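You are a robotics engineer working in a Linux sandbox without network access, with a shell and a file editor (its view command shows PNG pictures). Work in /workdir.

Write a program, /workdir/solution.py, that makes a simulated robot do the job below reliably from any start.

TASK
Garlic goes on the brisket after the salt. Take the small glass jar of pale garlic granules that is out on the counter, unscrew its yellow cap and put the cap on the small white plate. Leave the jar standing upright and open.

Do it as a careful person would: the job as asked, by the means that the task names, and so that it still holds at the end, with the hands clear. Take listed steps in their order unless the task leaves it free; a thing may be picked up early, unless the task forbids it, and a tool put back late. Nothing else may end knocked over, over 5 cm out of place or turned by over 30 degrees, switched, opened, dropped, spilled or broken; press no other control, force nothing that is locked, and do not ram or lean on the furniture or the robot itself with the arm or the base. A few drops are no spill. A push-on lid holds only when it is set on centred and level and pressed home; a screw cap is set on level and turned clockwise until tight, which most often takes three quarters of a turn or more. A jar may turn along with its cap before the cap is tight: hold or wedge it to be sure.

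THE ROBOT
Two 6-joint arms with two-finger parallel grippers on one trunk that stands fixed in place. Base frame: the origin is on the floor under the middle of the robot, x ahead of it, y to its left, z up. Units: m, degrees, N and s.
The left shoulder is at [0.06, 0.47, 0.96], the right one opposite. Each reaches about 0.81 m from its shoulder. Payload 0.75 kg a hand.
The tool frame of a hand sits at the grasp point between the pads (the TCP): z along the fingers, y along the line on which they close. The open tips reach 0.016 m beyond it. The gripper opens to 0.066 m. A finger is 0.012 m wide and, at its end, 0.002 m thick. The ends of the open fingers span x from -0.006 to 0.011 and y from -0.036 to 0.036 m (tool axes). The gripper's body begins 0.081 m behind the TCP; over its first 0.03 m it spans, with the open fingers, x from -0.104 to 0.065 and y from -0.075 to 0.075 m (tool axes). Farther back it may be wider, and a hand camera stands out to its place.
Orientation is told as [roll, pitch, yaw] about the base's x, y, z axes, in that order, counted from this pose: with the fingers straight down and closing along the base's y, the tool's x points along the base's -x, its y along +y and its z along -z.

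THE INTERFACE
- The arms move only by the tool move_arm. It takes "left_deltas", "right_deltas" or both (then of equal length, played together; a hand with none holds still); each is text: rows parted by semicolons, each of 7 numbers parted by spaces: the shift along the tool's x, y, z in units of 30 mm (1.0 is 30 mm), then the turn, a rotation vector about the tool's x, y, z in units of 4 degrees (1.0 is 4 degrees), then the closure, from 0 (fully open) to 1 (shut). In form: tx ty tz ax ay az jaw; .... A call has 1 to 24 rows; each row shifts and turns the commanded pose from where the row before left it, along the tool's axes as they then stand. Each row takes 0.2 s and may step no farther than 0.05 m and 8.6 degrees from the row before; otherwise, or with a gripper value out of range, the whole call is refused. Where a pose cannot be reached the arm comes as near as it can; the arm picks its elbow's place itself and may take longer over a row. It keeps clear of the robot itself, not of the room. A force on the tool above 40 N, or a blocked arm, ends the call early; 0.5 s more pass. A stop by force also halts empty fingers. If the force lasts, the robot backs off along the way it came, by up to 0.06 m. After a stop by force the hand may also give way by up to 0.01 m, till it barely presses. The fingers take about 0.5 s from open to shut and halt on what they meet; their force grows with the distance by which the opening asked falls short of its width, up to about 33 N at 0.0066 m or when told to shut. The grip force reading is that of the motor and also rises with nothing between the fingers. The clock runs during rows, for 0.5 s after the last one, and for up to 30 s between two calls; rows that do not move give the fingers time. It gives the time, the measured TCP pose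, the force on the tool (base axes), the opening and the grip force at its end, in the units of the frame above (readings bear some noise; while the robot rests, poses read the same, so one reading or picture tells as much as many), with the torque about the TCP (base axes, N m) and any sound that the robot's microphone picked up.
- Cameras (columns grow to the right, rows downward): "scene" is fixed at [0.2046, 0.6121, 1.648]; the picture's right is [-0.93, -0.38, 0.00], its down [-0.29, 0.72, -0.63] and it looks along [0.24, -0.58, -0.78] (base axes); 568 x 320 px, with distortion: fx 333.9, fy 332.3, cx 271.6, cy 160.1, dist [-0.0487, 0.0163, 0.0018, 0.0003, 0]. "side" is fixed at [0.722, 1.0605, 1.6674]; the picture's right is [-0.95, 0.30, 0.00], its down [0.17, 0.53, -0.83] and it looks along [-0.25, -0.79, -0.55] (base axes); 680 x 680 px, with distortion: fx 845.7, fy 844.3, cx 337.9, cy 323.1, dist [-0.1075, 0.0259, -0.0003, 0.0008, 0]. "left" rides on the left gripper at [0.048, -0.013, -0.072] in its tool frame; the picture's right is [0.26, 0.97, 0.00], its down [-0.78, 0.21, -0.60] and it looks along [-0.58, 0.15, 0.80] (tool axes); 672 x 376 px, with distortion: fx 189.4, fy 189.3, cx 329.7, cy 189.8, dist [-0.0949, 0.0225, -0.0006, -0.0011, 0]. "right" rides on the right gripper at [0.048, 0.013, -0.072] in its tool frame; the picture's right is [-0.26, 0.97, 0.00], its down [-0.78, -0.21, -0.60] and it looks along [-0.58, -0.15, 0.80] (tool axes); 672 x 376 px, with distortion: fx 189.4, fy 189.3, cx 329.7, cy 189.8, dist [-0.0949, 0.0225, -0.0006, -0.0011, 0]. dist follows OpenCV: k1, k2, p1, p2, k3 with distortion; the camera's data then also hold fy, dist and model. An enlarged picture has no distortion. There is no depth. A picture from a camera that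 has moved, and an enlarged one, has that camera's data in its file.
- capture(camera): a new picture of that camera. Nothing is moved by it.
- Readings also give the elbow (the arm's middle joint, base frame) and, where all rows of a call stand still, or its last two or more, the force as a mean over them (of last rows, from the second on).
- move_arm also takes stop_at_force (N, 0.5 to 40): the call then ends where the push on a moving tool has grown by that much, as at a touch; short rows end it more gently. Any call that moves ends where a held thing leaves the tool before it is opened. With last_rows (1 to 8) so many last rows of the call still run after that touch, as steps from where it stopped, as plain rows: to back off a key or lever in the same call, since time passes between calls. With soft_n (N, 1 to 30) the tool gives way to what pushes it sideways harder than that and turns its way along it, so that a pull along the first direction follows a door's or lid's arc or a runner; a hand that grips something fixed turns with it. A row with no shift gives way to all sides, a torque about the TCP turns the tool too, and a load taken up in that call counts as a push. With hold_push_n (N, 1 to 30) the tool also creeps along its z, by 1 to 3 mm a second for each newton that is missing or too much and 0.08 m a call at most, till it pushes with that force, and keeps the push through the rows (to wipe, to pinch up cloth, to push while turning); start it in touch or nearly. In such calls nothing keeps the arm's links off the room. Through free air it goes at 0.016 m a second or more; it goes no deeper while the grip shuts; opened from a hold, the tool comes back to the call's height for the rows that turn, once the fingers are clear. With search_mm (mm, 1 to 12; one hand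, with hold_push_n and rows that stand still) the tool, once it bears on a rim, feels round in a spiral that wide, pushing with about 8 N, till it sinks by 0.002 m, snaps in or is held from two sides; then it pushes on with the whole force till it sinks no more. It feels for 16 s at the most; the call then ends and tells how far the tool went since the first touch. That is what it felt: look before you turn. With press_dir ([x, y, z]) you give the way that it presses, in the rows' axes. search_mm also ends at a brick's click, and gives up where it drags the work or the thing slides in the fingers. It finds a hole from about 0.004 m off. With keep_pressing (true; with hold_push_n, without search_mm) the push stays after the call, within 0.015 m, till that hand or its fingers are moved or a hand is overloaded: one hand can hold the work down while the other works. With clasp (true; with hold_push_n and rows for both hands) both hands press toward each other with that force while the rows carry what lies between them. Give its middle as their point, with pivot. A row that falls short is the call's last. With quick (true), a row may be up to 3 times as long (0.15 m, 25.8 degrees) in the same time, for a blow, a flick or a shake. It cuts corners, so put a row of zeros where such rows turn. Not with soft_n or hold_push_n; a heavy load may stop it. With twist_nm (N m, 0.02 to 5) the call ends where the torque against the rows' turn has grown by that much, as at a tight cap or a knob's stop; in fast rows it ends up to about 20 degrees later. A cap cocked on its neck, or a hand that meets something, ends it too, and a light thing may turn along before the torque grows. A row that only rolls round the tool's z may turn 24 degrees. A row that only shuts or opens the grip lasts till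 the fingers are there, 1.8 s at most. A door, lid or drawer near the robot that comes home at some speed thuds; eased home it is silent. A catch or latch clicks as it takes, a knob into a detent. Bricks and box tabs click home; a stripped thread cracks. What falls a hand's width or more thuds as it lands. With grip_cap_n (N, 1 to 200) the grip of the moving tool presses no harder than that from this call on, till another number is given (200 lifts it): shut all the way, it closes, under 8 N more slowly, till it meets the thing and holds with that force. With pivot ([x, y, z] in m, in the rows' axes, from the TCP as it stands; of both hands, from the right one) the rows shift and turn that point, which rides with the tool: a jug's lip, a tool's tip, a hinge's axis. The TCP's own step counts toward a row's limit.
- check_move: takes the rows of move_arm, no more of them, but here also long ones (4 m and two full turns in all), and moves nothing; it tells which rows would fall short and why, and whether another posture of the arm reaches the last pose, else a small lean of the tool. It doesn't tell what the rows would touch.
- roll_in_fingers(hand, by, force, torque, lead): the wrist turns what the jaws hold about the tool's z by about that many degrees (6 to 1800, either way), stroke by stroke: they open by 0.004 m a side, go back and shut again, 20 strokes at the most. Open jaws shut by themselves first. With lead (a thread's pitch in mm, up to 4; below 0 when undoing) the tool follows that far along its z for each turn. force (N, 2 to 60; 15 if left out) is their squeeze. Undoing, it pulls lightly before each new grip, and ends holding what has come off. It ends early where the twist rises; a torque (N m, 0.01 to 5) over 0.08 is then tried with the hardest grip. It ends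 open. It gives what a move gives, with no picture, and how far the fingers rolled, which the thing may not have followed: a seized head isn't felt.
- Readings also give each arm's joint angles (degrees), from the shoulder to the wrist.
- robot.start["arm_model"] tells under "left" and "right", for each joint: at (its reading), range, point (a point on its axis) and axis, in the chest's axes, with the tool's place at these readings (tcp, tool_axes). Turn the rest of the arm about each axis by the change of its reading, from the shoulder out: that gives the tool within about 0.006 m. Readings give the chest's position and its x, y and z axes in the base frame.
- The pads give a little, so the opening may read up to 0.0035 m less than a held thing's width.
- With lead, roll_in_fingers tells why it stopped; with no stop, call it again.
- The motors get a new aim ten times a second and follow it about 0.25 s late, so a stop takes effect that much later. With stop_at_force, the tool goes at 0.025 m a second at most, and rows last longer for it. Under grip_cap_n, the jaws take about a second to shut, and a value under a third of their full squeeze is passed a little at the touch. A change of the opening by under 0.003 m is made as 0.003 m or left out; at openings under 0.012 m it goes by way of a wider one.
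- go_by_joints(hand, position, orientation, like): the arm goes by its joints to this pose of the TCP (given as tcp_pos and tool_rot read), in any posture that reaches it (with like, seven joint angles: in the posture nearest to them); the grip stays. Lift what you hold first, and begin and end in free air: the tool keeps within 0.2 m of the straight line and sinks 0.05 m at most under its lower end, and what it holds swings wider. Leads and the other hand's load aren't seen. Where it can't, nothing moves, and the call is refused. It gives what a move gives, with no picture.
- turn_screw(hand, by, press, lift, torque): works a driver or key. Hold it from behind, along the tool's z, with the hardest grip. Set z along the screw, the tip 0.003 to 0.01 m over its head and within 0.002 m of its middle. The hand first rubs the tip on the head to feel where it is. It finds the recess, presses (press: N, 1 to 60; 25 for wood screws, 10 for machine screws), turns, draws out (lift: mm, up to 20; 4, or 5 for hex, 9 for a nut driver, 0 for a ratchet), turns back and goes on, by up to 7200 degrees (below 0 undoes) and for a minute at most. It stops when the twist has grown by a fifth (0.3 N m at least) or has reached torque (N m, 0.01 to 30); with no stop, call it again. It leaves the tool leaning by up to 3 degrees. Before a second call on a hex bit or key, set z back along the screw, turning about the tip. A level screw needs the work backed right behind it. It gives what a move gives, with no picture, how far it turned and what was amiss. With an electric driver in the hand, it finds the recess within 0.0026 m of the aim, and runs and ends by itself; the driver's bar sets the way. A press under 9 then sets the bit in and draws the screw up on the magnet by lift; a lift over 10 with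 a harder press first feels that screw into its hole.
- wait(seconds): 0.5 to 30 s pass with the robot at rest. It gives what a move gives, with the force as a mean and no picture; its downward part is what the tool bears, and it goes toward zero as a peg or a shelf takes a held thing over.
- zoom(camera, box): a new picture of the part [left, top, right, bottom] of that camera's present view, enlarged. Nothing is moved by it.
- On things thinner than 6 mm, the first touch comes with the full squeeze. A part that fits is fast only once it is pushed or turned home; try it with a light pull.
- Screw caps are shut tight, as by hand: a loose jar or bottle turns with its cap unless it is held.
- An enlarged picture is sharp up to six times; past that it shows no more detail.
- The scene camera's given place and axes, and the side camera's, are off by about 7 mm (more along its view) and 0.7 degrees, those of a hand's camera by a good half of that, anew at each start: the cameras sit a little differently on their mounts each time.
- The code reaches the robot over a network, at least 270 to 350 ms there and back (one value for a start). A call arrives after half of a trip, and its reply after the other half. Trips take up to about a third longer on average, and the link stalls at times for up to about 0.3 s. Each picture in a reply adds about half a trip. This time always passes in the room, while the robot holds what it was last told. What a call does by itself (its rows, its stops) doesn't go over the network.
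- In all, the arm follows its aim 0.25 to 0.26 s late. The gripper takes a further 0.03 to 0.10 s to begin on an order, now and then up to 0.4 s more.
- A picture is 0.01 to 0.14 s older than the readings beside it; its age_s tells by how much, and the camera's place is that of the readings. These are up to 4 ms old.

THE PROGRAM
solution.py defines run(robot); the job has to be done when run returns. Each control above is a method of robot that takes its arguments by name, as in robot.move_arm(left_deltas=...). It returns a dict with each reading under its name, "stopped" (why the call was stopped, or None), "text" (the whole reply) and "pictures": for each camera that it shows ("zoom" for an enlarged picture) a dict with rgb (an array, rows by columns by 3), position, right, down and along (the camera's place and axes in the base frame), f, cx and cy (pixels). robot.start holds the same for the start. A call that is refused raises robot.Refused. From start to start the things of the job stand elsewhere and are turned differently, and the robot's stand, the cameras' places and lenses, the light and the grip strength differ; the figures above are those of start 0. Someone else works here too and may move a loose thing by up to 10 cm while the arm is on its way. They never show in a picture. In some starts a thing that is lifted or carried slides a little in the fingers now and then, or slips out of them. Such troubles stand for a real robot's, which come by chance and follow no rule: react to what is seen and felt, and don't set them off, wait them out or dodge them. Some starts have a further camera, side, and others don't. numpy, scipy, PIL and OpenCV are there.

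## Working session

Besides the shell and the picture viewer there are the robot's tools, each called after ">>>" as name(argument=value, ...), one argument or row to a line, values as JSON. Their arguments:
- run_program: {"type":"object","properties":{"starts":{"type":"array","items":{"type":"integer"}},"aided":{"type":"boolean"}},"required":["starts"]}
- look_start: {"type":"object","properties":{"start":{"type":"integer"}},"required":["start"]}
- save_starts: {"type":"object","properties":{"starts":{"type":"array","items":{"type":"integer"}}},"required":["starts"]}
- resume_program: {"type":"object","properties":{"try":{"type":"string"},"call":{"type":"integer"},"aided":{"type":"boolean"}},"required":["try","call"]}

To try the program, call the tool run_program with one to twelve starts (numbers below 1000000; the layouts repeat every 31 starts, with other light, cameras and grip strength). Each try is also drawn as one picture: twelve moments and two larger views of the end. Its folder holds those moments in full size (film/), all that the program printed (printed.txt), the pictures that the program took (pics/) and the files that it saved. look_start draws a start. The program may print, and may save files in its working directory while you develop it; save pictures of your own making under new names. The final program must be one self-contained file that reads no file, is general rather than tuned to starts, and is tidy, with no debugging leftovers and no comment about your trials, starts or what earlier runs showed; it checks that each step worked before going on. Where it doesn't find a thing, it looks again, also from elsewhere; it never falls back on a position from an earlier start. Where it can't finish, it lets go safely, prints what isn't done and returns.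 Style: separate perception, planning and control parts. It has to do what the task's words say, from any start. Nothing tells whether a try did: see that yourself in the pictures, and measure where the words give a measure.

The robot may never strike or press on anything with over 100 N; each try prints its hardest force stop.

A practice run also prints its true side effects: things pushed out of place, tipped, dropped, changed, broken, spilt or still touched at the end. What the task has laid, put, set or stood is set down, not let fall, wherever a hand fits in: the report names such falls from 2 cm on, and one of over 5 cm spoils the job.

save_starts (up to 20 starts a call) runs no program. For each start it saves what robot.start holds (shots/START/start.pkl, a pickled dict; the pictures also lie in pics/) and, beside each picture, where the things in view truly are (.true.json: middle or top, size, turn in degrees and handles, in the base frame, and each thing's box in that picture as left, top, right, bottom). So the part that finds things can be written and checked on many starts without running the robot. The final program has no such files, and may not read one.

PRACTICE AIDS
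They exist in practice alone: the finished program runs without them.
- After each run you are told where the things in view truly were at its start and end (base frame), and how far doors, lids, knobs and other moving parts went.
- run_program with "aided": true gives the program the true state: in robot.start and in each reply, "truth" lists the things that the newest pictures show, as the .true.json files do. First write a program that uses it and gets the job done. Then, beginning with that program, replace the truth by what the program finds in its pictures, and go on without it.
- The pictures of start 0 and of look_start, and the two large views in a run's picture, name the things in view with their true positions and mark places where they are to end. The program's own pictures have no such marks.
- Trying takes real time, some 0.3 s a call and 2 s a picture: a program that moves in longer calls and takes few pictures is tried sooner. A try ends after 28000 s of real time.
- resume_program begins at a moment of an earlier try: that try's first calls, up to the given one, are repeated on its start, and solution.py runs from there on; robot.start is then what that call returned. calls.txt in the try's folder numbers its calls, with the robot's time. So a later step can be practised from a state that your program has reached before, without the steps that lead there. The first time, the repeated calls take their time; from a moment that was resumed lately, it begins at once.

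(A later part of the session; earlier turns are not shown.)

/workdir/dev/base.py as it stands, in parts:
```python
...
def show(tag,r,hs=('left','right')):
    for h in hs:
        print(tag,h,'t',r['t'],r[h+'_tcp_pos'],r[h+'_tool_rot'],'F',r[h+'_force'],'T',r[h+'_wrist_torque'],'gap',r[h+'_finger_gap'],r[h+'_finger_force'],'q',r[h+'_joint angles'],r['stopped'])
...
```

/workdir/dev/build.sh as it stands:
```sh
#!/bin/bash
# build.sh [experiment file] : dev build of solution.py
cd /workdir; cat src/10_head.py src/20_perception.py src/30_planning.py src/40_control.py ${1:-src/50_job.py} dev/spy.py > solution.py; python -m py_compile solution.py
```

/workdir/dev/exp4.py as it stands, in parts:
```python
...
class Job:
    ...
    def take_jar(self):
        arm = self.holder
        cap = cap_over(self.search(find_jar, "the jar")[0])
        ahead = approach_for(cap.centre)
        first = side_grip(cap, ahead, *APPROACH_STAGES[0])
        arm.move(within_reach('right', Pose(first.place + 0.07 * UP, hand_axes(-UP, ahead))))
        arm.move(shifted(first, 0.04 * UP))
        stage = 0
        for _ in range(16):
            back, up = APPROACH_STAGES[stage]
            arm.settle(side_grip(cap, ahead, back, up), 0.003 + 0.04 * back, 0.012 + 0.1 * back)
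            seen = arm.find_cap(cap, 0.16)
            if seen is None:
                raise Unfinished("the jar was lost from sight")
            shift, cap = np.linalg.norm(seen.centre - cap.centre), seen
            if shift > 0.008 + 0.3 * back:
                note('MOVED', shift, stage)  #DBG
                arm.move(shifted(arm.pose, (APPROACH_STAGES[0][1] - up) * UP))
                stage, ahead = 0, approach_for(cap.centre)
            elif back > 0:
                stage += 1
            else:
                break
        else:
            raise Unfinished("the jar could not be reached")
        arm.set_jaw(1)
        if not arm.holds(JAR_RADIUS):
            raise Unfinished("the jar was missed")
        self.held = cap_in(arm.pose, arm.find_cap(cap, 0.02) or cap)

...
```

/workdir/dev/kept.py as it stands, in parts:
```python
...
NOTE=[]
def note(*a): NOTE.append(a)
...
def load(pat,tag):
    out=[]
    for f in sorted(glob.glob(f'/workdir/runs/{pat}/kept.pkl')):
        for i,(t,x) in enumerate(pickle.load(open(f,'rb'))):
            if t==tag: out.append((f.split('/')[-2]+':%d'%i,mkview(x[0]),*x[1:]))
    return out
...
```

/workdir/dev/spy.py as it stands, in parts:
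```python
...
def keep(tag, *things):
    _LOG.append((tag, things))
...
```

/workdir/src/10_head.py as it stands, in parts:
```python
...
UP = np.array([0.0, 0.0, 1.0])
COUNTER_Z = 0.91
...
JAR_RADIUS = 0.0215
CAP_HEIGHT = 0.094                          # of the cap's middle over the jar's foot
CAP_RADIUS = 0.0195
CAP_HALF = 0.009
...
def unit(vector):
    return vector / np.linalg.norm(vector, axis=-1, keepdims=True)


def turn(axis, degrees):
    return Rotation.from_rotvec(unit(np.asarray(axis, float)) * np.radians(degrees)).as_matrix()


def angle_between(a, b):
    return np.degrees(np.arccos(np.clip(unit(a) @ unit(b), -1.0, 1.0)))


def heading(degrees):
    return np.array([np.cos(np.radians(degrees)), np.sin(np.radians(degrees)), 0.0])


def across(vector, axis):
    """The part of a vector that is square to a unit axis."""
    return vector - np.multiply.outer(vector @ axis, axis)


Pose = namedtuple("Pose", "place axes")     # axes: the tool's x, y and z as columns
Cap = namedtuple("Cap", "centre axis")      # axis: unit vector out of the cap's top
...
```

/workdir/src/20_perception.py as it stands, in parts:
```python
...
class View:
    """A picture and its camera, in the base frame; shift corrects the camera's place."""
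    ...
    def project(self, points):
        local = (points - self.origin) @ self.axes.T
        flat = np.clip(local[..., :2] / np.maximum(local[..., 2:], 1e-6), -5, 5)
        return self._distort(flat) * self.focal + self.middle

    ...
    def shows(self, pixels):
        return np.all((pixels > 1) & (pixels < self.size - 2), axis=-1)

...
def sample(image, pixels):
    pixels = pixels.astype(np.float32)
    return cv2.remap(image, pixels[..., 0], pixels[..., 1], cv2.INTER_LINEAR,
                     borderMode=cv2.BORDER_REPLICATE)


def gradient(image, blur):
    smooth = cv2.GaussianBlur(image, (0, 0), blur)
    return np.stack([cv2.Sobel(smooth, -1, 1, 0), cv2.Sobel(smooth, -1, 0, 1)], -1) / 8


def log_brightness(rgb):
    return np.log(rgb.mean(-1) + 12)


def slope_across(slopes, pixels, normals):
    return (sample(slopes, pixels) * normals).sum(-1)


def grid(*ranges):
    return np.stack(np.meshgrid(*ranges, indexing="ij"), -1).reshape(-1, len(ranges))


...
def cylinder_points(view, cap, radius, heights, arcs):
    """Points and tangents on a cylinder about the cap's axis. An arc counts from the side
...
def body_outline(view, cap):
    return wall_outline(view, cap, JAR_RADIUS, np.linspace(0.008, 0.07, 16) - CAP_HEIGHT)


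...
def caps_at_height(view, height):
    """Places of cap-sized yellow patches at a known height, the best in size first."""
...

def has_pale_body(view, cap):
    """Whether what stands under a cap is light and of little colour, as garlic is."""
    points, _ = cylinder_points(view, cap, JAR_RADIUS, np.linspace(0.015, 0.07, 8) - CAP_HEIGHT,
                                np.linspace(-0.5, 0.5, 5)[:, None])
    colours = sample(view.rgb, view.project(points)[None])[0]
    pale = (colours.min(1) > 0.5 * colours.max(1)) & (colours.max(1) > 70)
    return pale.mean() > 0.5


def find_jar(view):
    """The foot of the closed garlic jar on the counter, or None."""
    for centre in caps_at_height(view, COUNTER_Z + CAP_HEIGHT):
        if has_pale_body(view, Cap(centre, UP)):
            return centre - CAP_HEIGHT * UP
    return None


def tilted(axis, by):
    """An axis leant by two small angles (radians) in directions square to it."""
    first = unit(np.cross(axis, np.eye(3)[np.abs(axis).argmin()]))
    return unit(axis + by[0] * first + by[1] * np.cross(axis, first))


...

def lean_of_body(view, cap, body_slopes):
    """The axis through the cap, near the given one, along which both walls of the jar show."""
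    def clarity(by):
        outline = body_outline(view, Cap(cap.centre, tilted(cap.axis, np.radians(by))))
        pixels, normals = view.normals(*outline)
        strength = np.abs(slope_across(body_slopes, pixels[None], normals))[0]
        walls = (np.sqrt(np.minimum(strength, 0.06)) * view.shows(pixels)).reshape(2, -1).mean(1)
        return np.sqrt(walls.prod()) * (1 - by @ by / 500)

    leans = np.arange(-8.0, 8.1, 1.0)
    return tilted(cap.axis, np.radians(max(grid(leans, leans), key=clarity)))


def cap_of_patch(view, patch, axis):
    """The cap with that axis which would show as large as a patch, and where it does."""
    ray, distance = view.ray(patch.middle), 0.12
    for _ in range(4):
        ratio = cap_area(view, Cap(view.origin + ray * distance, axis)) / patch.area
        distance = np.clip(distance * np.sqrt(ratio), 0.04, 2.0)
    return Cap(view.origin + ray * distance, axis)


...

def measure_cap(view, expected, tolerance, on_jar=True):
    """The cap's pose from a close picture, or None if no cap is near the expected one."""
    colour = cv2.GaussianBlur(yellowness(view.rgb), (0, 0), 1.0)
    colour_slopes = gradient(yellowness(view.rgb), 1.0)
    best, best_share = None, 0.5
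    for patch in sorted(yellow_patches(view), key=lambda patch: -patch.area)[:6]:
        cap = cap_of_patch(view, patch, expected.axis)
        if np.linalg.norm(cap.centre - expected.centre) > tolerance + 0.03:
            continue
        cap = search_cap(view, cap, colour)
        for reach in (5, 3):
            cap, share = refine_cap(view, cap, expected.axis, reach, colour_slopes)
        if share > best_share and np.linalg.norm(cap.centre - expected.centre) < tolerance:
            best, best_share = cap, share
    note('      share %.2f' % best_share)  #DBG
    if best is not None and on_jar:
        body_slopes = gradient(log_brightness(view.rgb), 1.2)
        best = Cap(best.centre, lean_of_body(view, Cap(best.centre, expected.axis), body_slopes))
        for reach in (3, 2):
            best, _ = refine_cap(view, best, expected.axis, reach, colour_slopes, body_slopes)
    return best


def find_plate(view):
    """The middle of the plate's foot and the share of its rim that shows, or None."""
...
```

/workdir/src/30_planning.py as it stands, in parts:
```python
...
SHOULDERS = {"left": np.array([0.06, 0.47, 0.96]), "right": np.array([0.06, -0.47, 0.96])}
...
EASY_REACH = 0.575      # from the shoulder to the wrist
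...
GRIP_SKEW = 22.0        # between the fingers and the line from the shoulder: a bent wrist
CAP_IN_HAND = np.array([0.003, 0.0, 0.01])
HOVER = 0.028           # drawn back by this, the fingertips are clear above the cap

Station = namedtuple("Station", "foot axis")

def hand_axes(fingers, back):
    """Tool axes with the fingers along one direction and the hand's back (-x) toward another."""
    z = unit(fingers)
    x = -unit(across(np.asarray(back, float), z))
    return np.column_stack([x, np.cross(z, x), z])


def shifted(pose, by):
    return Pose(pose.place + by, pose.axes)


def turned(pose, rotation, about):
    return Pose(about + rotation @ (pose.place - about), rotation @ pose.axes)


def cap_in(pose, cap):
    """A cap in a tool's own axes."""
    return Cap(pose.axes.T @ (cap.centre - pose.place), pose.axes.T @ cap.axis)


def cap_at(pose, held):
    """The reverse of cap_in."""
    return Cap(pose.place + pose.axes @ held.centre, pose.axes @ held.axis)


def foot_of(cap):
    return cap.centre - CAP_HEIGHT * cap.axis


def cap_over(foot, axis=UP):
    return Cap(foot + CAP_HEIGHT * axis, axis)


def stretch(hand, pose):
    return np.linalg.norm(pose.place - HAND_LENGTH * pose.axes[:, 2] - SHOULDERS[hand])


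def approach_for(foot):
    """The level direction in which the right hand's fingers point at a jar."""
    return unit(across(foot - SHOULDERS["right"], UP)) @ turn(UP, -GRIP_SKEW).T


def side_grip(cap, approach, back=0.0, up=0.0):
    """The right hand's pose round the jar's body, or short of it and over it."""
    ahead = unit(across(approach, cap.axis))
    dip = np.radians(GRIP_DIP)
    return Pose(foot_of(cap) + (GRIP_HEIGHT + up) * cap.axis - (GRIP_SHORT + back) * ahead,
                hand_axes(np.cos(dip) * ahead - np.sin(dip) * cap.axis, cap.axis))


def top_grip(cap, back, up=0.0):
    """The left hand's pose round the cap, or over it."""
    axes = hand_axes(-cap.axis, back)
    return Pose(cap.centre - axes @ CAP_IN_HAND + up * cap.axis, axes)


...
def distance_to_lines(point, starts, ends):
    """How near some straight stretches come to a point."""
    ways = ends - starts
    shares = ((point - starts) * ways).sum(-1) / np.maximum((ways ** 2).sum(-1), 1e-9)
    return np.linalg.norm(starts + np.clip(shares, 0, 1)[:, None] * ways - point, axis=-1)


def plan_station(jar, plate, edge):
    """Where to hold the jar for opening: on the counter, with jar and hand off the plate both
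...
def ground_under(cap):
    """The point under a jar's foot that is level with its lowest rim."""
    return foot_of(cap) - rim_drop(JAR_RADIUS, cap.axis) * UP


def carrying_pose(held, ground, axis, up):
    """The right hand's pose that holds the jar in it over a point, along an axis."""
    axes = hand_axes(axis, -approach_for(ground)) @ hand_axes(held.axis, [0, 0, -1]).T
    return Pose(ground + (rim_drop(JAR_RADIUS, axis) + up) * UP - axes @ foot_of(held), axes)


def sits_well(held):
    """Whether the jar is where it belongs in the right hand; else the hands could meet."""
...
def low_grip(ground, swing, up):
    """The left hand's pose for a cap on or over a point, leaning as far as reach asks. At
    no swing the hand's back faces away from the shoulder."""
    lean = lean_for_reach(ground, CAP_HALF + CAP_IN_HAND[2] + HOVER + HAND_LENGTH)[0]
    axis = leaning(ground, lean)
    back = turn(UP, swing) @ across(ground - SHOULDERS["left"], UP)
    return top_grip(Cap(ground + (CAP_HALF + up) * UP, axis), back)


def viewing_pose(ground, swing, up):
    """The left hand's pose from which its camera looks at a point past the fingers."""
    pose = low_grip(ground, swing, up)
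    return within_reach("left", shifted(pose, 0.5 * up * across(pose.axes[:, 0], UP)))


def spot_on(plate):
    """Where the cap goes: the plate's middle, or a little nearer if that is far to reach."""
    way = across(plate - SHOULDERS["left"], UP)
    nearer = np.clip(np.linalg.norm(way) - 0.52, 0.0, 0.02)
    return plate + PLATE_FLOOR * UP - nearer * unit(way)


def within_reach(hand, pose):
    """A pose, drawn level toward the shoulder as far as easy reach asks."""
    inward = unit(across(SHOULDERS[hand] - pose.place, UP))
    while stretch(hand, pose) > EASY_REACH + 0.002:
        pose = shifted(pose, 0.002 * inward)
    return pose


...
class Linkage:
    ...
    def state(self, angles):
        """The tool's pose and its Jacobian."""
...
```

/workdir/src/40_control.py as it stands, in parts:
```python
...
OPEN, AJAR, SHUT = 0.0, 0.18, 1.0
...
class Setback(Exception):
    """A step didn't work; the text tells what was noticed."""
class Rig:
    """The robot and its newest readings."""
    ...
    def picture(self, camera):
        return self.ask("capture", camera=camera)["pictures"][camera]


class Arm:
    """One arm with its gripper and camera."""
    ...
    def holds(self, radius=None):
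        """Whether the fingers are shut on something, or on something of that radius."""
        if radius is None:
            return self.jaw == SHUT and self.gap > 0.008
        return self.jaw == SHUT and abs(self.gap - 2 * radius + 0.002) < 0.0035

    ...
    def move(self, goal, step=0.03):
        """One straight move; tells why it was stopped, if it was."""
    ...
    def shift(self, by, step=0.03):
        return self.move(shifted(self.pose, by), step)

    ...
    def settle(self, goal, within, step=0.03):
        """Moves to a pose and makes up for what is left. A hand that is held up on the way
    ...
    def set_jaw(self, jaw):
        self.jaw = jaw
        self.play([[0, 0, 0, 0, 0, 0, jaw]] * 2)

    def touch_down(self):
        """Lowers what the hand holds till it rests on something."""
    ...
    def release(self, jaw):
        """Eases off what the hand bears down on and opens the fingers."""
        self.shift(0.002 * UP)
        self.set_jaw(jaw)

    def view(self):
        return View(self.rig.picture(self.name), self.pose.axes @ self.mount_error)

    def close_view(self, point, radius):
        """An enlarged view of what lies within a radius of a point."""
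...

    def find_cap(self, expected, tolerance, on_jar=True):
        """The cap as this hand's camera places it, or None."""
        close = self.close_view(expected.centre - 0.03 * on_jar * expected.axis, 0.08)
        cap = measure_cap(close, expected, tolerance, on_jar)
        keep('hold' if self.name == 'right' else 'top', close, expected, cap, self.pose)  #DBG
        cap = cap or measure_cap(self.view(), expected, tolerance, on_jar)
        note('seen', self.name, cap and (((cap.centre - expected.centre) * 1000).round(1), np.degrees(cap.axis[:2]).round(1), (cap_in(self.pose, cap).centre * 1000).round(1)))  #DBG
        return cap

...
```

View /workdir/pics/t.png

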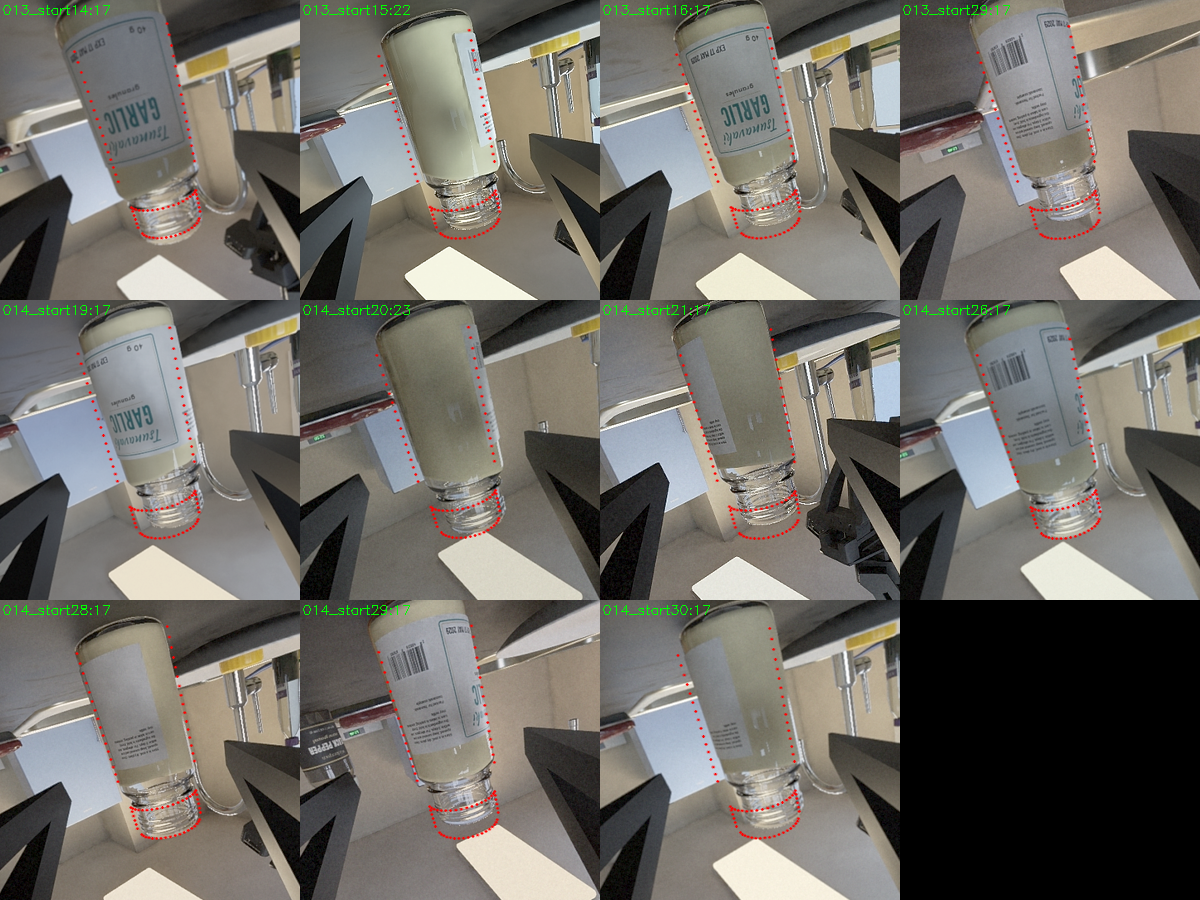

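```bash
cd /workdir && python - <<'E'
p='src/20_perception.py'; s=open(p).read()
old=s[s.index("def lean_of_body"):s.index("def cap_of_patch")]
new='''def wall_clarity(view, cap, body_slopes):
    """How well both walls of a jar under that cap show, from 0 to 1."""
    pixels, normals = view.normals(*body_outline(view, cap))
    strength = np.abs(slope_across(body_slopes, pixels[None], normals))[0]
    walls = (np.sqrt(np.minimum(strength / 0.06, 1)) * view.shows(pixels)).reshape(2, -1).mean(1)
    return np.sqrt(walls.prod())


def lean_of_body(view, cap, body_slopes):
    """The axis through the cap, near the given one, along which both walls of the jar show."""
    def score(by):
        trial = Cap(cap.centre, tilted(cap.axis, np.radians(by)))
        return wall_clarity(view, trial, body_slopes) * (1 - by @ by / 500)

    leans = np.arange(-8.0, 8.1, 1.0)
    return tilted(cap.axis, np.radians(max(grid(leans, leans), key=score)))


def jar_stands(view, expected):
    """Whether a jar, open or closed, stands about where a cap is expected over it."""
    body_slopes = gradient(log_brightness(view.rgb), 1.2)
    ahead = unit(across(expected.centre - view.origin, expected.axis))
    aside = np.cross(expected.axis, ahead)
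    trials = [Cap(expected.centre + a * ahead + b * aside, turn(ahead, lean) @ expected.axis)
              for a, b, lean in grid(np.linspace(-0.012, 0.012, 7), np.linspace(-0.012, 0.012, 25),
                                     np.linspace(-6, 6, 7))]
    best = max(trials, key=lambda trial: wall_clarity(view, trial, body_slopes))
    note('      walls %.2f' % wall_clarity(view, best, body_slopes))  #DBG
    return wall_clarity(view, best, body_slopes) > 0.55


'''
s=s.replace(old,new)
open(p,'w').write(s)
E
cat > dev/t_open.py <<'E'
exec(open('/workdir/dev/kept.py').read())
R=pickle.load(open('/tmp/h0.pkl','rb'))
names=[r[0] for r in R if r[2] is None]
for spec in names:
    run,i=spec.split(':')
    for name,v,exp,old,pose in load(run,'hold'):
        if name==spec:
            exp=Cap(*exp); t=time.time(); out=[]
            side=unit(np.cross(exp.axis,exp.centre-v.origin))
            for d in (0,-0.03,0.03,-0.06,0.06):
                jar_stands(v,Cap(exp.centre+d*side,exp.axis)); out.append(NOTE[-1][0].split()[-1])
            print(name,out,has_pale_body(v,exp),'%.1f'%((time.time()-t)/5))
E
python dev/t_open.py
```

```text
013_start14:17 ['0.89', '0.58', '0.75', '0.62', '0.71'] True 0.5
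013_start15:22 ['0.99', '0.80', '0.83', '0.52', '0.87'] True 0.5
013_start16:17 ['0.95', '0.76', '0.77', '0.52', '0.78'] True 0.5
013_start29:17 ['0.83', '0.62', '0.57', '0.55', '0.45'] True 0.6
014_start19:17 ['0.93', '0.82', '0.81', '0.50', '0.80'] True 0.7
014_start20:23 ['0.97', '0.64', '0.56', '0.73', '0.62'] True 0.5
014_start21:17 ['0.88', '0.62', '0.78', '0.62', '0.71'] True 0.5
014_start26:17 ['0.91', '0.61', '0.76', '0.59', '0.66'] True 0.5
014_start28:17 ['0.93', '0.75', '0.75', '0.71', '0.68'] True 0.5
014_start29:17 ['0.93', '0.74', '0.63', '0.66', '0.60'] True 0.5
014_start30:17 ['0.92', '0.67', '0.64', '0.52', '0.79'] True 0.7
```

```bash
cd /workdir && python - <<'E'
p='src/20_perception.py'; s=open(p).read()
old=s[s.index("def wall_clarity"):s.index("def cap_of_patch")]
new='''def edge_clarity(view, slopes, outline, parts, shifts=np.zeros((1, 3))):
    """How well all parts of an outline show, from 0 to 1, for each shift of it."""
    _, normals = view.normals(*outline)
    pixels = view.project(outline[0] + shifts[:, None])
    strength = np.sqrt(np.minimum(np.abs(slope_across(slopes, pixels, normals)) / 0.06, 1))
    means = (strength * view.shows(pixels)).reshape(len(shifts), parts, -1).mean(2)
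    return means.prod(1) ** (1 / parts)


def lean_of_body(view, cap, body_slopes):
    """The axis through the cap, near the given one, along which both walls of the jar show."""
    def score(by):
        outline = body_outline(view, Cap(cap.centre, tilted(cap.axis, np.radians(by))))
        return edge_clarity(view, body_slopes, outline, 2)[0] * (1 - by @ by / 500)

    leans = np.arange(-8.0, 8.1, 1.0)
    return tilted(cap.axis, np.radians(max(grid(leans, leans), key=score)))


def jar_stands(view, cap):
    """Whether the walls and the foot of a jar show about where they would under that cap."""
    slopes = gradient(log_brightness(view.rgb), 1.2)
    steps = np.arange(-0.012, 0.0121, 0.001)
    shifts = grid(steps, steps, steps[::4]) @ view.axes
    clarity = 0.0
    for lean in np.arange(-6.0, 6.1, 2.0):
        trial = Cap(cap.centre, turn(cap.centre - view.origin, lean) @ cap.axis)
        foot = cylinder_points(view, trial, JAR_RADIUS, -CAP_HEIGHT, np.linspace(-0.7, 0.7, 16))
        outline = [np.vstack(part) for part in zip(body_outline(view, trial), foot)]
        clarity = max(clarity, edge_clarity(view, slopes, outline, 3, shifts).max())
    note('      walls %.2f' % clarity)  #DBG
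    return clarity > 0.7 and has_pale_body(view, cap)


'''
s=s.replace(old,new)
open(p,'w').write(s)
E
sed -i 's/jar_stands(v,Cap(exp.centre+d\*side,exp.axis)); out.append(NOTE\[-1\]\[0\].split()\[-1\])/r=jar_stands(v,Cap(exp.centre+d*side,exp.axis)); out.append(NOTE[-1][0].split()[-1]+"ft"[int(r)])/' dev/t_open.py; python dev/t_open.py
```

```text
013_start14:17 ['0.87t', '0.51f', '0.68f', '0.55f', '0.75t'] True 0.3
013_start15:22 ['0.99t', '0.61f', '0.77t', '0.51f', '0.73t'] True 0.3
013_start16:17 ['0.95t', '0.60f', '0.74t', '0.54f', '0.83t'] True 0.3
013_start29:17 ['0.75t', '0.56f', '0.64f', '0.53f', '0.62f'] True 0.3
014_start19:17 ['0.94t', '0.68f', '0.74t', '0.49f', '0.78t'] True 0.3
014_start20:23 ['0.96t', '0.57f', '0.53f', '0.61f', '0.73t'] True 0.3
014_start21:17 ['0.91t', '0.57f', '0.82t', '0.56f', '0.81t'] True 0.3
014_start26:17 ['0.91t', '0.57f', '0.63f', '0.51f', '0.69f'] True 0.3
014_start28:17 ['0.94t', '0.59f', '0.61f', '0.56f', '0.66f'] True 0.3
014_start29:17 ['0.84t', '0.62f', '0.59f', '0.61f', '0.57f'] True 0.3
014_start30:17 ['0.92t', '0.57f', '0.62f', '0.48f', '0.74t'] True 0.3
```

```bash
cd /workdir && python - <<'E'
p='src/20_perception.py'; s=open(p).read()
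old=s[s.index("def jar_stands"):s.index("def cap_of_patch")]
new='''def jar_stands(view, cap):
    """Whether a pale jar, with its walls and its foot, shows about where it would under a cap."""
    slopes = gradient(log_brightness(view.rgb), 1.2)
    steps = np.arange(-0.01, 0.0101, 0.001)
    shifts = grid(steps, steps, steps[::4]) @ view.axes
    best = (0.0, cap)
    for lean in np.arange(-4.0, 4.1, 2.0):
        trial = Cap(cap.centre, turn(cap.centre - view.origin, lean) @ cap.axis)
        foot = cylinder_points(view, trial, JAR_RADIUS, -CAP_HEIGHT, np.linspace(-0.7, 0.7, 16))
        outline = [np.vstack(part) for part in zip(body_outline(view, trial), foot)]
        clarity = edge_clarity(view, slopes, outline, 3, shifts)
        if clarity.max() > best[0]:
            best = (clarity.max(), Cap(trial.centre + shifts[clarity.argmax()], trial.axis))
    colours = body_colours(view, best[1])
    shades = np.median(log_brightness(colours), axis=0)
    note('      walls %.2f/%.2f' % (best[0], np.ptp(shades)))  #DBG
    return best[0] > 0.65 and np.ptp(shades) < 0.6


'''
s=s.replace(old,new)
old=s[s.index("def has_pale_body"):s.index("def find_jar")]
new='''def body_colours(view, cap):
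    """Colours on the side of a jar under a cap: five strips, each from foot to shoulder."""
    points, _ = cylinder_points(view, cap, JAR_RADIUS, np.linspace(0.01, 0.07, 12) - CAP_HEIGHT,
                                np.linspace(-0.5, 0.5, 5)[:, None])
    return sample(view.rgb, view.project(points).reshape(5, -1, 2))


def has_pale_body(view, cap):
    """Whether what stands under a cap is light and of little colour, as garlic is."""
    colours = body_colours(view, cap)
    return np.mean((colours.min(-1) > 0.5 * colours.max(-1)) & (colours.max(-1) > 70)) > 0.5


'''
s=s.replace(old,new)
open(p,'w').write(s)
E
python dev/t_open.py
```

```text
013_start14:17 ['0.89/0.57t', '0.52/0.84f', '0.62/1.34f', '0.52/0.81f', '0.62/1.52f'] True 0.1
013_start15:22 ['0.98/0.58t', '0.61/0.77f', '0.73/1.54f', '0.44/0.65f', '0.71/1.37f'] True 0.1
013_start16:17 ['0.96/0.18t', '0.55/0.66f', '0.66/0.21t', '0.53/1.88f', '0.75/1.58f'] True 0.1
013_start29:17 ['0.76/0.50t', '0.59/1.08f', '0.63/0.68f', '0.51/1.45f', '0.59/1.17f'] True 0.1
014_start19:17 ['0.94/0.77f', '0.68/0.76f', '0.68/0.76f', '0.37/0.67f', '0.69/1.38f'] True 0.1
014_start20:23 ['0.98/0.51t', '0.57/0.53f', '0.52/0.51f', '0.60/1.44f', '0.72/1.59f'] True 0.1
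014_start21:17 ['0.91/0.34t', '0.55/0.74f', '0.66/1.16f', '0.52/1.75f', '0.79/1.55f'] True 0.1
014_start26:17 ['0.93/0.29t', '0.57/0.69f', '0.64/0.82f', '0.48/0.73f', '0.67/1.29f'] True 0.1
014_start28:17 ['0.92/0.40t', '0.56/0.67f', '0.56/1.42f', '0.52/0.74f', '0.52/1.93f'] True 0.1
014_start29:17 ['0.84/0.34t', '0.59/0.63f', '0.58/0.74f', '0.59/1.19f', '0.52/1.52f'] True 0.1
014_start30:17 ['0.94/0.34t', '0.57/0.77f', '0.56/0.73f', '0.44/1.35f', '0.70/1.40f'] True 0.1
```

```bash
cd /workdir && cp -r src src_v2 && python - <<'E'
p='src/20_perception.py'; s=open(p).read()
s=s.replace("return best[0] > 0.65 and np.ptp(shades) < 0.6","return best[0] > 0.68 and np.ptp(shades) < 1.1")
s=s.replace('''def tilted(axis, by):''','''def find_loose_cap(view):
    """The point under a cap that lies on the counter or the plate, or None."""
    centres = caps_at_height(view, COUNTER_Z + CAP_HALF)
    return centres[0] - CAP_HALF * UP if centres else None


def tilted(axis, by):''')
s=s.replace('''def measure_cap(view, expected, tolerance, on_jar=True):
    """The cap's pose from a close picture, or None if no cap is near the expected one."""''','''def measure_cap(view, expected, tolerance):
    """The pose of the cap on its jar from a close picture, or None if none is near the
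    expected one."""''')
s=s.replace("if best is not None and on_jar:","if best is not None:")
open(p,'w').write(s)

p='src/30_planning.py'; s=open(p).read()
s=s.replace('''Station = namedtuple''','''# The outermost points of the open left hand: fingertips, finger roots, camera and body.
HAND_POINTS = np.vstack([
    grid([0.003], [-0.036, 0.036], [0.016]), grid([-0.023, 0.02], [-0.056, 0.056], [-0.04]),
    grid([0.035, 0.07], [-0.04, 0.015], [-0.06]),
    grid(np.linspace(-0.104, 0.065, 5), np.linspace(-0.075, 0.075, 5), [-0.081])])

Station = namedtuple''')
s=s.replace('''def spot_on(plate):''','''def swing_clear_of(jar, ground):
    """The least swing at which the left hand gets down to a point without meeting the jar."""
    for swing in (0, 20, -20, 40, -40, 60, -60):
        pose = low_grip(ground, swing, 0.0)
        points = pose.place + HAND_POINTS @ pose.axes.T
        if distance_to_lines(points, jar, jar + 0.07 * UP).min() > JAR_RADIUS + 0.01:
            return swing
    return None


def spot_on(plate):''')
open(p,'w').write(s)

p='src/40_control.py'; s=open(p).read()
s=s[:s.index("    def find_cap(self")]+'''    def jar_view(self, cap):
        return self.close_view(cap.centre - 0.03 * cap.axis, 0.08)

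    def find_cap(self, expected, tolerance):
        """The cap on its jar as this hand's camera places it, or None."""
        close = self.jar_view(expected)
        cap = measure_cap(close, expected, tolerance)
        keep('hold' if self.name == 'right' else 'top', close, expected, cap, self.pose)  #DBG
        cap = cap or measure_cap(self.view(), expected, tolerance)
        note('seen', self.name, cap and (((cap.centre - expected.centre) * 1000).round(1), np.degrees(cap.axis[:2]).round(1), (cap_in(self.pose, cap).centre * 1000).round(1)))  #DBG
        return cap

    def follow_cap(self, expected, tolerance):
        """As find_cap, where the step can't go on without it."""
        cap = self.find_cap(expected, tolerance)
        if cap is None:
            raise Setback(f"the {self.name} hand's camera lost the cap")
        return cap
'''
open(p,'w').write(s)
E
cat > src/50_job.py <<'E'


# ------------------------------------------------------------------------------------
# The job
# ------------------------------------------------------------------------------------

# Places from which the left hand's camera overlooks the counter, and the way it faces.
LOOKOUTS = (((0.30, 0.42, 1.17), -45), ((0.32, 0.22, 1.19), -40), ((0.30, 0.60, 1.17), -60))
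# The right hand's way to the jar: how far short of the grip, how far over it, and how far
# from its expected place the jar may show there.
APPROACH_STAGES = ((0.13, 0.09, 0.065), (0.08, 0.02, 0.04), (0.04, 0.0, 0.023), (0.0, 0.0, 0.018))
PASSING_HEIGHT = 1.10   # with its TCP this high, the right hand passes over the jar
HOLDER_REST = np.array([0.38, -0.30, 1.07])     # where an imagined jar would be in its grip
CARRY_HEIGHT = 0.012    # just clear of the counter
STROKE = 64.0           # a wider swing of the left hand would meet the right one
THREAD = 270.0          # a cap takes at least this much turning
PLATE_SWING = 40.0      # turns the left hand's back away from the jar
ROUNDS = 12


class Job:
    """The steps of the job and what is known of its state. The right arm is the holder,
    the left one the opener."""

    def __init__(self, robot):
        self.rig = Rig(robot)
        self.holder, self.opener = Arm(self.rig, "right"), Arm(self.rig, "left")
        self.held = None            # the jar's cap, or its place, in the holder's axes
        self.upright = UP           # the true vertical in the holder's readings
        self.jar = None             # the jar's foot as the opener has seen it
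        self.plate = None
        self.turned = 0.0
        self.jar_open = False
        self.jar_upright = True
        self.cap_in_hand = False
        self.cap_on_plate = False

    # Looking

    def park_opener(self, lookout=0):
        place, facing = LOOKOUTS[lookout]
        self.opener.settle(Pose(np.array(place), hand_axes(-UP, heading(facing))), 0.02)

    def search(self, find, what):
        """What the cameras find: the fixed ones, else the hands', else from another lookout."""
        for lookout in range(len(LOOKOUTS)):
            self.park_opener(lookout)
            fixed = (View(self.rig.picture(name)) for name in self.rig.fixed_cameras)
            for views in (fixed, (arm.view() for arm in (self.opener, self.holder))):
                found = [result for result in map(find, views) if result is not None]
                if found:
                    self.park_opener()
                    return found
        raise Setback(f"{what} could not be found")

    def search_plate(self):
        self.plate = max(self.search(find_plate, "the plate"), key=lambda found: found[1])[0]

    def sight_plate(self, view):
        """Updates the plate's place; tells whether the view showed it."""
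        found = find_plate(view)
        keep('plate', view, self.plate, found, self.opener.pose)  #DBG
        note('plate', self.plate, found, self.opener.gap)  #DBG
        if found is not None:
            self.plate = found[0]
        return found is not None

    # The jar

    def jar_in_hand(self):
        return cap_at(self.holder.pose, self.held)

    def take_jar(self):
        """Closes in on the jar from the side, looking at each stage, and grips its body."""
        arm = self.holder
        cap = cap_over(self.search(find_jar, "the jar")[0], self.upright)
        ahead, axes_seen = approach_for(cap.centre), [self.upright]
        first = side_grip(cap, ahead, *APPROACH_STAGES[0][:2])
        if angle_between(arm.pose.axes[:, 2], -UP) < 35:
            arm.move(within_reach("right", Pose(first.place + 0.07 * UP, hand_axes(-UP, ahead))))
        arm.settle(shifted(first, 0.04 * UP), 0.01)
        for back, up, tolerance in APPROACH_STAGES:
            arm.settle(side_grip(cap, ahead, back, up), 0.004 + 0.04 * back, 0.012 + 0.1 * back)
            seen = arm.follow_cap(cap, tolerance)
            axes_seen.append(seen.axis)
            cap = Cap(seen.centre, unit(np.median(axes_seen, axis=0)))
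            if not up:
                self.held = cap_in(arm.pose, cap)
        arm.settle(side_grip(cap, ahead), 0.003, 0.01)
        self.held, self.upright = cap_in(arm.pose, cap), cap.axis
        arm.set_jaw(SHUT)
        self.check_grip()

    def check_grip(self):
        arm = self.holder
        if not arm.holds():
            raise Setback("the jar is not in the fingers")
        self.held = cap_in(arm.pose, arm.follow_cap(self.jar_in_hand(), 0.07))
        if not (arm.holds(JAR_RADIUS) and sits_well(self.held)):
            raise Setback("the jar has slid in the fingers")

    def bring_jar(self):
        """Carries the jar to where the left hand can open it, and leans it toward that hand."""
        arm = self.holder
        layout = max(self.search(read_counter, "jar or plate"), key=lambda found: found.clarity)
        offset = ground_under(self.jar_in_hand()) - layout.jar
        self.plate = layout.plate + across(offset, UP)
        station = plan_station(layout.jar, layout.plate, layout.edge)
        note('layout', layout, 'station', station, 'offset', offset)  #DBG
        if np.linalg.norm(station.foot - layout.jar) > 0.015:
            arm.settle(shifted(arm.pose, CARRY_HEIGHT * UP), 0.005)
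            self.check_grip()
            goal = carrying_pose(self.held, station.foot + offset, self.upright, CARRY_HEIGHT)
            arm.move(goal, 0.01)
            self.check_grip()
            arm.touch_down()
        if angle_between(station.axis, UP) > 3:
            self.rest_jar(station.axis)
        self.check_grip()

    def rest_jar(self, axis):
        """Turns the jar, about its foot, to lie along an axis and rests it on the counter."""
        self.holder.move(carrying_pose(self.held, ground_under(self.jar_in_hand()), axis, 0.003))
        self.holder.touch_down()

    def leave_jar(self):
        """Stands the jar upright if it is held, backs the fingers off it and looks at it."""
        arm = self.holder
        if arm.holds():
            self.rest_jar(self.upright)
            arm.release(OPEN)
        else:
            arm.set_jaw(OPEN)
        start, cap = arm.pose, self.jar_in_hand()
        away = -unit(across(start.axes[:, 2], UP))
        for back in (0.02, 0.05):
            arm.move(shifted(start, back * away + 0.2 * back * UP), 0.01)
        self.held = None
        if self.turned:
            self.jar_open = arm.find_cap(cap, 0.04) is None
            self.jar_upright = jar_stands(arm.jar_view(cap), cap) or jar_stands(arm.view(), cap)
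        arm.shift(0.04 * away + 0.03 * UP)

    def park_holder(self):
        arm = self.holder
        if arm.pose.place[2] < PASSING_HEIGHT - 0.02:
            arm.shift((PASSING_HEIGHT - arm.pose.place[2]) * UP)
            arm.move(side_grip(cap_over(HOLDER_REST), approach_for(HOLDER_REST)))

    # The cap

    def unscrew(self):
        """Comes down on the cap and turns it, gripping anew for each stroke, till it lifts."""
        arm = self.opener
        cap, back = self.jar_in_hand(), -self.holder.pose.axes[:, 2]
        arm.settle(shifted(top_grip(cap, back, HOVER + 0.05), 0.08 * inward(cap.centre)), 0.01)
        first = arm.follow_cap(cap, 0.08)
        arm.settle(top_grip(first, back, HOVER + 0.005), 0.005)
        cap = arm.follow_cap(first, 0.03)
        axis = unit(first.axis + cap.axis)
        back = turn(axis, -STROKE / 2) @ back
        self.jar = foot_of(Cap(cap.centre, axis))
        for _ in range(9):
            arm.set_jaw(AJAR)
            arm.settle(top_grip(Cap(cap.centre, axis), back), 0.005, 0.01)
            cap = arm.follow_cap(Cap(cap.centre, axis), 0.02)
            arm.settle(top_grip(Cap(cap.centre, axis), back), 0.003, 0.01)
            self.stroke()
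            if self.turned > THREAD and self.cap_lifts(axis):
                return
        raise Setback("the cap does not come off")

    def stroke(self):
        """Grips the cap and turns it counter-clockwise."""
        arm = self.opener
        arm.set_jaw(SHUT)
        note('GRIP', arm.gap, self.holder.gap, self.holder.pose.place)  #DBG
        if not arm.holds(CAP_RADIUS):
            raise Setback("the fingers missed the cap")
        start = arm.pose
        middle, axis = start.place + start.axes @ CAP_IN_HAND, -start.axes[:, 2]
        stopped = arm.move(shifted(turned(start, turn(axis, STROKE), middle), 0.001 * axis))
        self.turned += angle_between(start.axes[:, 0], arm.pose.axes[:, 0])
        if stopped or not (arm.holds(CAP_RADIUS) and self.holder.holds(JAR_RADIUS)):
            raise Setback(f"a stroke went wrong ({stopped or 'a grip was lost'})")

    def cap_lifts(self, axis):
        """Pulls lightly on the cap; if it comes, lifts it clear of the jar's neck."""
        arm = self.opener

        def apart():
            return (arm.pose.place - self.holder.pose.place) @ axis

        before = apart()
        for _ in range(2):
            stopped = arm.shift(0.008 * axis)
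            note('PULL', apart() - before, self.holder.pose.place, arm.gap)  #DBG
            if stopped or not arm.holds():
                break
            if apart() - before > 0.006:
                self.jar_open = self.cap_in_hand = True
                self.carry_cap(shifted(arm.pose, (HOVER + before - apart()) * axis), 0.005, 0.01)
                self.carry_cap(shifted(arm.pose, 0.05 * inward(arm.pose.place) + 0.01 * UP), 0.02)
                return True
        return False

    def check_cap(self):
        if not self.opener.holds():
            self.cap_in_hand = False
            raise Setback("the cap is not in the fingers")

    def carry_cap(self, goal, within, step=0.03):
        self.opener.move(goal, step)
        self.check_cap()
        self.opener.settle(goal, within, step)
        self.check_cap()

    def bring_cap(self):
        """Carries the cap over the plate, till two looks in a row agree on where that is."""
        for up in (0.1, 0.05, 0.05, 0.05):
            plate = self.plate
            self.carry_cap(viewing_pose(spot_on(plate), PLATE_SWING, up), 0.01)
            dev_hook(self, up)  #DBG
            if not self.sight_plate(self.opener.view()):
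                self.search_plate()
            elif up < 0.1 and np.linalg.norm(self.plate - plate) < 0.03:
                return
        raise Setback("the plate could not be made out")

    def lay_cap(self):
        arm = self.opener
        self.carry_cap(low_grip(spot_on(self.plate), PLATE_SWING, 0.02), 0.005, 0.015)
        arm.touch_down()
        note('DOWN', arm.pose.place, arm.gap)  #DBG
        self.check_cap()
        self.cap_in_hand = False
        arm.release(AJAR)

    def cap_lies_on_plate(self):
        arm = self.opener
        for _ in range(2):
            arm.settle(viewing_pose(spot_on(self.plate), PLATE_SWING, 0.12), 0.02)
            view = arm.view()
            if self.sight_plate(view):
                cap = find_loose_cap(view)
                note('FINAL', None if cap is None else cap - self.plate)  #DBG
                return cap is not None and np.linalg.norm(cap - self.plate) < 0.06
            self.search_plate()
        raise Setback("the plate could not be made out")

    def fetch_cap(self):
        """Picks the cap up from wherever it has come to lie."""
        arm = self.opener
        cap = self.search(find_loose_cap, "the cap")[0]
        for up in (0.13, 0.11, 0.035):
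            swing = swing_clear_of(self.jar, cap) if up < 0.12 else 0
            if swing is None:
                raise Setback("the cap lies too close to the jar")
            arm.settle(viewing_pose(cap, swing, up), 0.006)
            view = arm.view()
            seen = find_loose_cap(view)
            keep('loose', view, cap, seen, arm.pose)  #DBG
            note('LOOSE', cap, seen, swing, self.jar)  #DBG
            if seen is None or np.linalg.norm(seen - cap) > 0.02 + 0.5 * up:
                raise Setback("the left hand's camera lost the cap")
            cap = seen
        arm.settle(low_grip(cap, swing, 0.03), 0.004)
        arm.move(low_grip(cap, swing, 0.003), 0.01)
        arm.set_jaw(SHUT)
        self.cap_in_hand = True
        self.check_cap()
        self.carry_cap(within_reach("left", shifted(arm.pose, 0.11 * UP)), 0.01)

    def withdraw_opener(self):
        """Draws the left hand back along its fingers, then toward its shoulder. It lets go
        of a cap that is still on the jar."""
        arm = self.opener
        if arm.jaw == SHUT and not self.cap_in_hand:
            arm.set_jaw(AJAR)
        if arm.pose.place[2] < COUNTER_Z + CAP_HEIGHT + 0.06:
            arm.move(within_reach("left", shifted(arm.pose, -HOVER * arm.pose.axes[:, 2])), 0.01)
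            away = 0.07 * inward(arm.pose.place) + 0.06 * UP
            arm.move(within_reach("left", shifted(arm.pose, away)))
        if arm.jaw == AJAR:
            arm.set_jaw(OPEN)

    # The whole

    def clear_hands(self):
        self.withdraw_opener()
        if self.held is not None:
            self.leave_jar()
        self.park_holder()

    def advance(self):
        """Goes on with the job from whatever state it is in."""
        self.clear_hands()
        if not self.jar_open:
            self.take_jar()
            self.bring_jar()
            self.unscrew()
        elif not self.cap_in_hand:
            self.cap_on_plate = self.cap_lies_on_plate()
            if self.cap_on_plate:
                return
            self.fetch_cap()
        self.bring_cap()
        self.lay_cap()

    def finish(self):
        """Sets down whatever is still held and takes both hands away."""
        self.clear_hands()
        if self.cap_in_hand:
            self.lay_cap()
            self.withdraw_opener()
        self.park_opener()

    def shortfalls(self):
        checks = ((self.jar_open, "the jar is not open"),
                  (self.jar_upright, "the jar was not seen standing upright"),
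                  (self.cap_on_plate, "the cap was not seen on the plate"))
        return [text for passed, text in checks if not passed]


def attempt(step):
    try:
        step()
    except Setback as setback:
        print("Setback:", setback)
        note('SETBACK', setback)  #DBG


def run(robot):
    job = Job(robot)
    for _ in range(ROUNDS):
        attempt(job.advance)
        if job.cap_on_plate:
            break
    attempt(job.finish)
    if job.shortfalls():
        print("Not done:", "; ".join(job.shortfalls()))
    else:
        print("Done: the jar stands open and its cap lies on the plate.")
E
python - <<'E'
p='/workdir/src/30_planning.py'; s=open(p).read()
s=s.replace('''def approach_for(foot):
    """The level direction in which the right hand's fingers point at a jar."""
    return unit(across(foot - SHOULDERS["right"], UP)) @ turn(UP, -GRIP_SKEW).T
''','''def inward(point, hand="left"):
    """The level direction from a point toward a shoulder."""
    return unit(across(SHOULDERS[hand] - point, UP))


def approach_for(foot):
    """The level direction in which the right hand's fingers point at a jar."""
    return -inward(foot, "right") @ turn(UP, -GRIP_SKEW).T
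''')
s=s.replace('''    inward = unit(across(SHOULDERS[hand] - pose.place, UP))
    while stretch(hand, pose) > EASY_REACH + 0.002:
        pose = shifted(pose, 0.002 * inward)
    return pose
''','''    step = 0.002 * inward(pose.place, hand)
    for _ in range(150):
        if stretch(hand, pose) > EASY_REACH + 0.002:
            pose = shifted(pose, step)
    return pose
''')
s=s.replace('''    back = turn(UP, swing) @ across(ground - SHOULDERS["left"], UP)
''','''    back = turn(UP, swing) @ -inward(ground)
''')
s=s.replace("np.clip(shares, 0, 1)[:, None] * ways","np.clip(shares, 0, 1)[..., None] * ways")
open(p,'w').write(s)
E
cat >> dev/spy.py <<'E'
def dev_hook(job, up): pass
E
dev/build.sh
cat > dev/t_loose.py <<'E'
exec(open('/workdir/dev/kept.py').read())
np.set_printoptions(precision=3)
last={}
for name,v,plate,found,pose in load(sys.argv[1],'plate'): last[name.split(':')[0]]=(v,found)
for k,(v,found) in last.items():
    c=find_loose_cap(v); print(k,found and found[1],None if c is None or found is None else c-found[0], len(caps_at_height(v,COUNTER_Z+CAP_HALF)))
E
python dev/t_loose.py '01[1-4]*'
```

```text
011_start0 0.6216239 None 0
011_start1 0.5179524 None 0
011_start4 0.4699401 None 0
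013_start14 0.7333399 [ 0.    -0.003  0.   ] 2
013_start15 0.78296006 [0.005 0.001 0.   ] 1
013_start16 0.7763369 [0.016 0.013 0.   ] 1
013_start29 0.8030938 [-0.004  0.013  0.   ] 1
014_start19 0.7998334 [0.01  0.004 0.   ] 1
014_start20 0.80260205 [-0.003  0.009  0.   ] 1
014_start21 0.76680726 [ 0.008 -0.002  0.   ] 2
014_start26 0.782511 [ 0.01 -0.    0.  ] 1
014_start28 0.78438854 [0.003 0.    0.   ] 1
014_start29 0.81115127 [-0.008  0.014  0.   ] 1
014_start30 0.79149216 [ 0.006 -0.004  0.   ] 1
```

```bash
cd /workdir && python - <<'E'
p='src/50_job.py'; s=open(p).read()
s=s.replace("""            if not up:
                self.held = cap_in(arm.pose, cap)
""","")
s=s.replace("            dev_hook(self, up)  #DBG\n","")
s=s.replace("""                cap = find_loose_cap(view)
                note('FINAL', None if cap is None else cap - self.plate)  #DBG
                return cap is not None and np.linalg.norm(cap - self.plate) < 0.06
""","""                note('FINAL', [c - self.plate for c in caps_at_height(view, COUNTER_Z + CAP_HALF)])  #DBG
                return find_loose_cap(view, self.plate, 0.06) is not None
""")
s=s.replace("""self.search(find_loose_cap, "the cap")[0]""","""self.search(lambda view: find_loose_cap(view, self.jar, 0.45), "the cap")[0]""")
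s=s.replace("""            seen = find_loose_cap(view)
""","""            seen = find_loose_cap(view, cap, 0.02 + 0.5 * up)
""")
s=s.replace("if seen is None or np.linalg.norm(seen - cap) > 0.02 + 0.5 * up:","if seen is None:")
open(p,'w').write(s)
p='src/20_perception.py'; s=open(p).read()
old=s[s.index("def find_loose_cap"):s.index("def tilted")]
s=s.replace(old,'''def find_loose_cap(view, near, within):
    """The point under a cap that lies on the counter or the plate, near a place, or None."""
    for centre in caps_at_height(view, COUNTER_Z + CAP_HALF):
        if np.linalg.norm((centre - near)[:2]) < within:
            return centre - CAP_HALF * UP
    return None


''')
open(p,'w').write(s)
p='dev/spy.py'; s=open(p).read()
s=s.replace("def dev_hook(job, up): pass\n","")
open(p,'w').write(s)
E
dev/build.sh
cat >> solution.py <<'E'
_bring = Job.bring_cap
def _drop_once(self):
    if not hasattr(self, '_dropped'):
        self._dropped = True
        self.opener.set_jaw(AJAR); self.opener.set_jaw(SHUT)
    _bring(self)
Job.bring_cap = _drop_once
E
python -m py_compile solution.py
```

```text
(no output)
```

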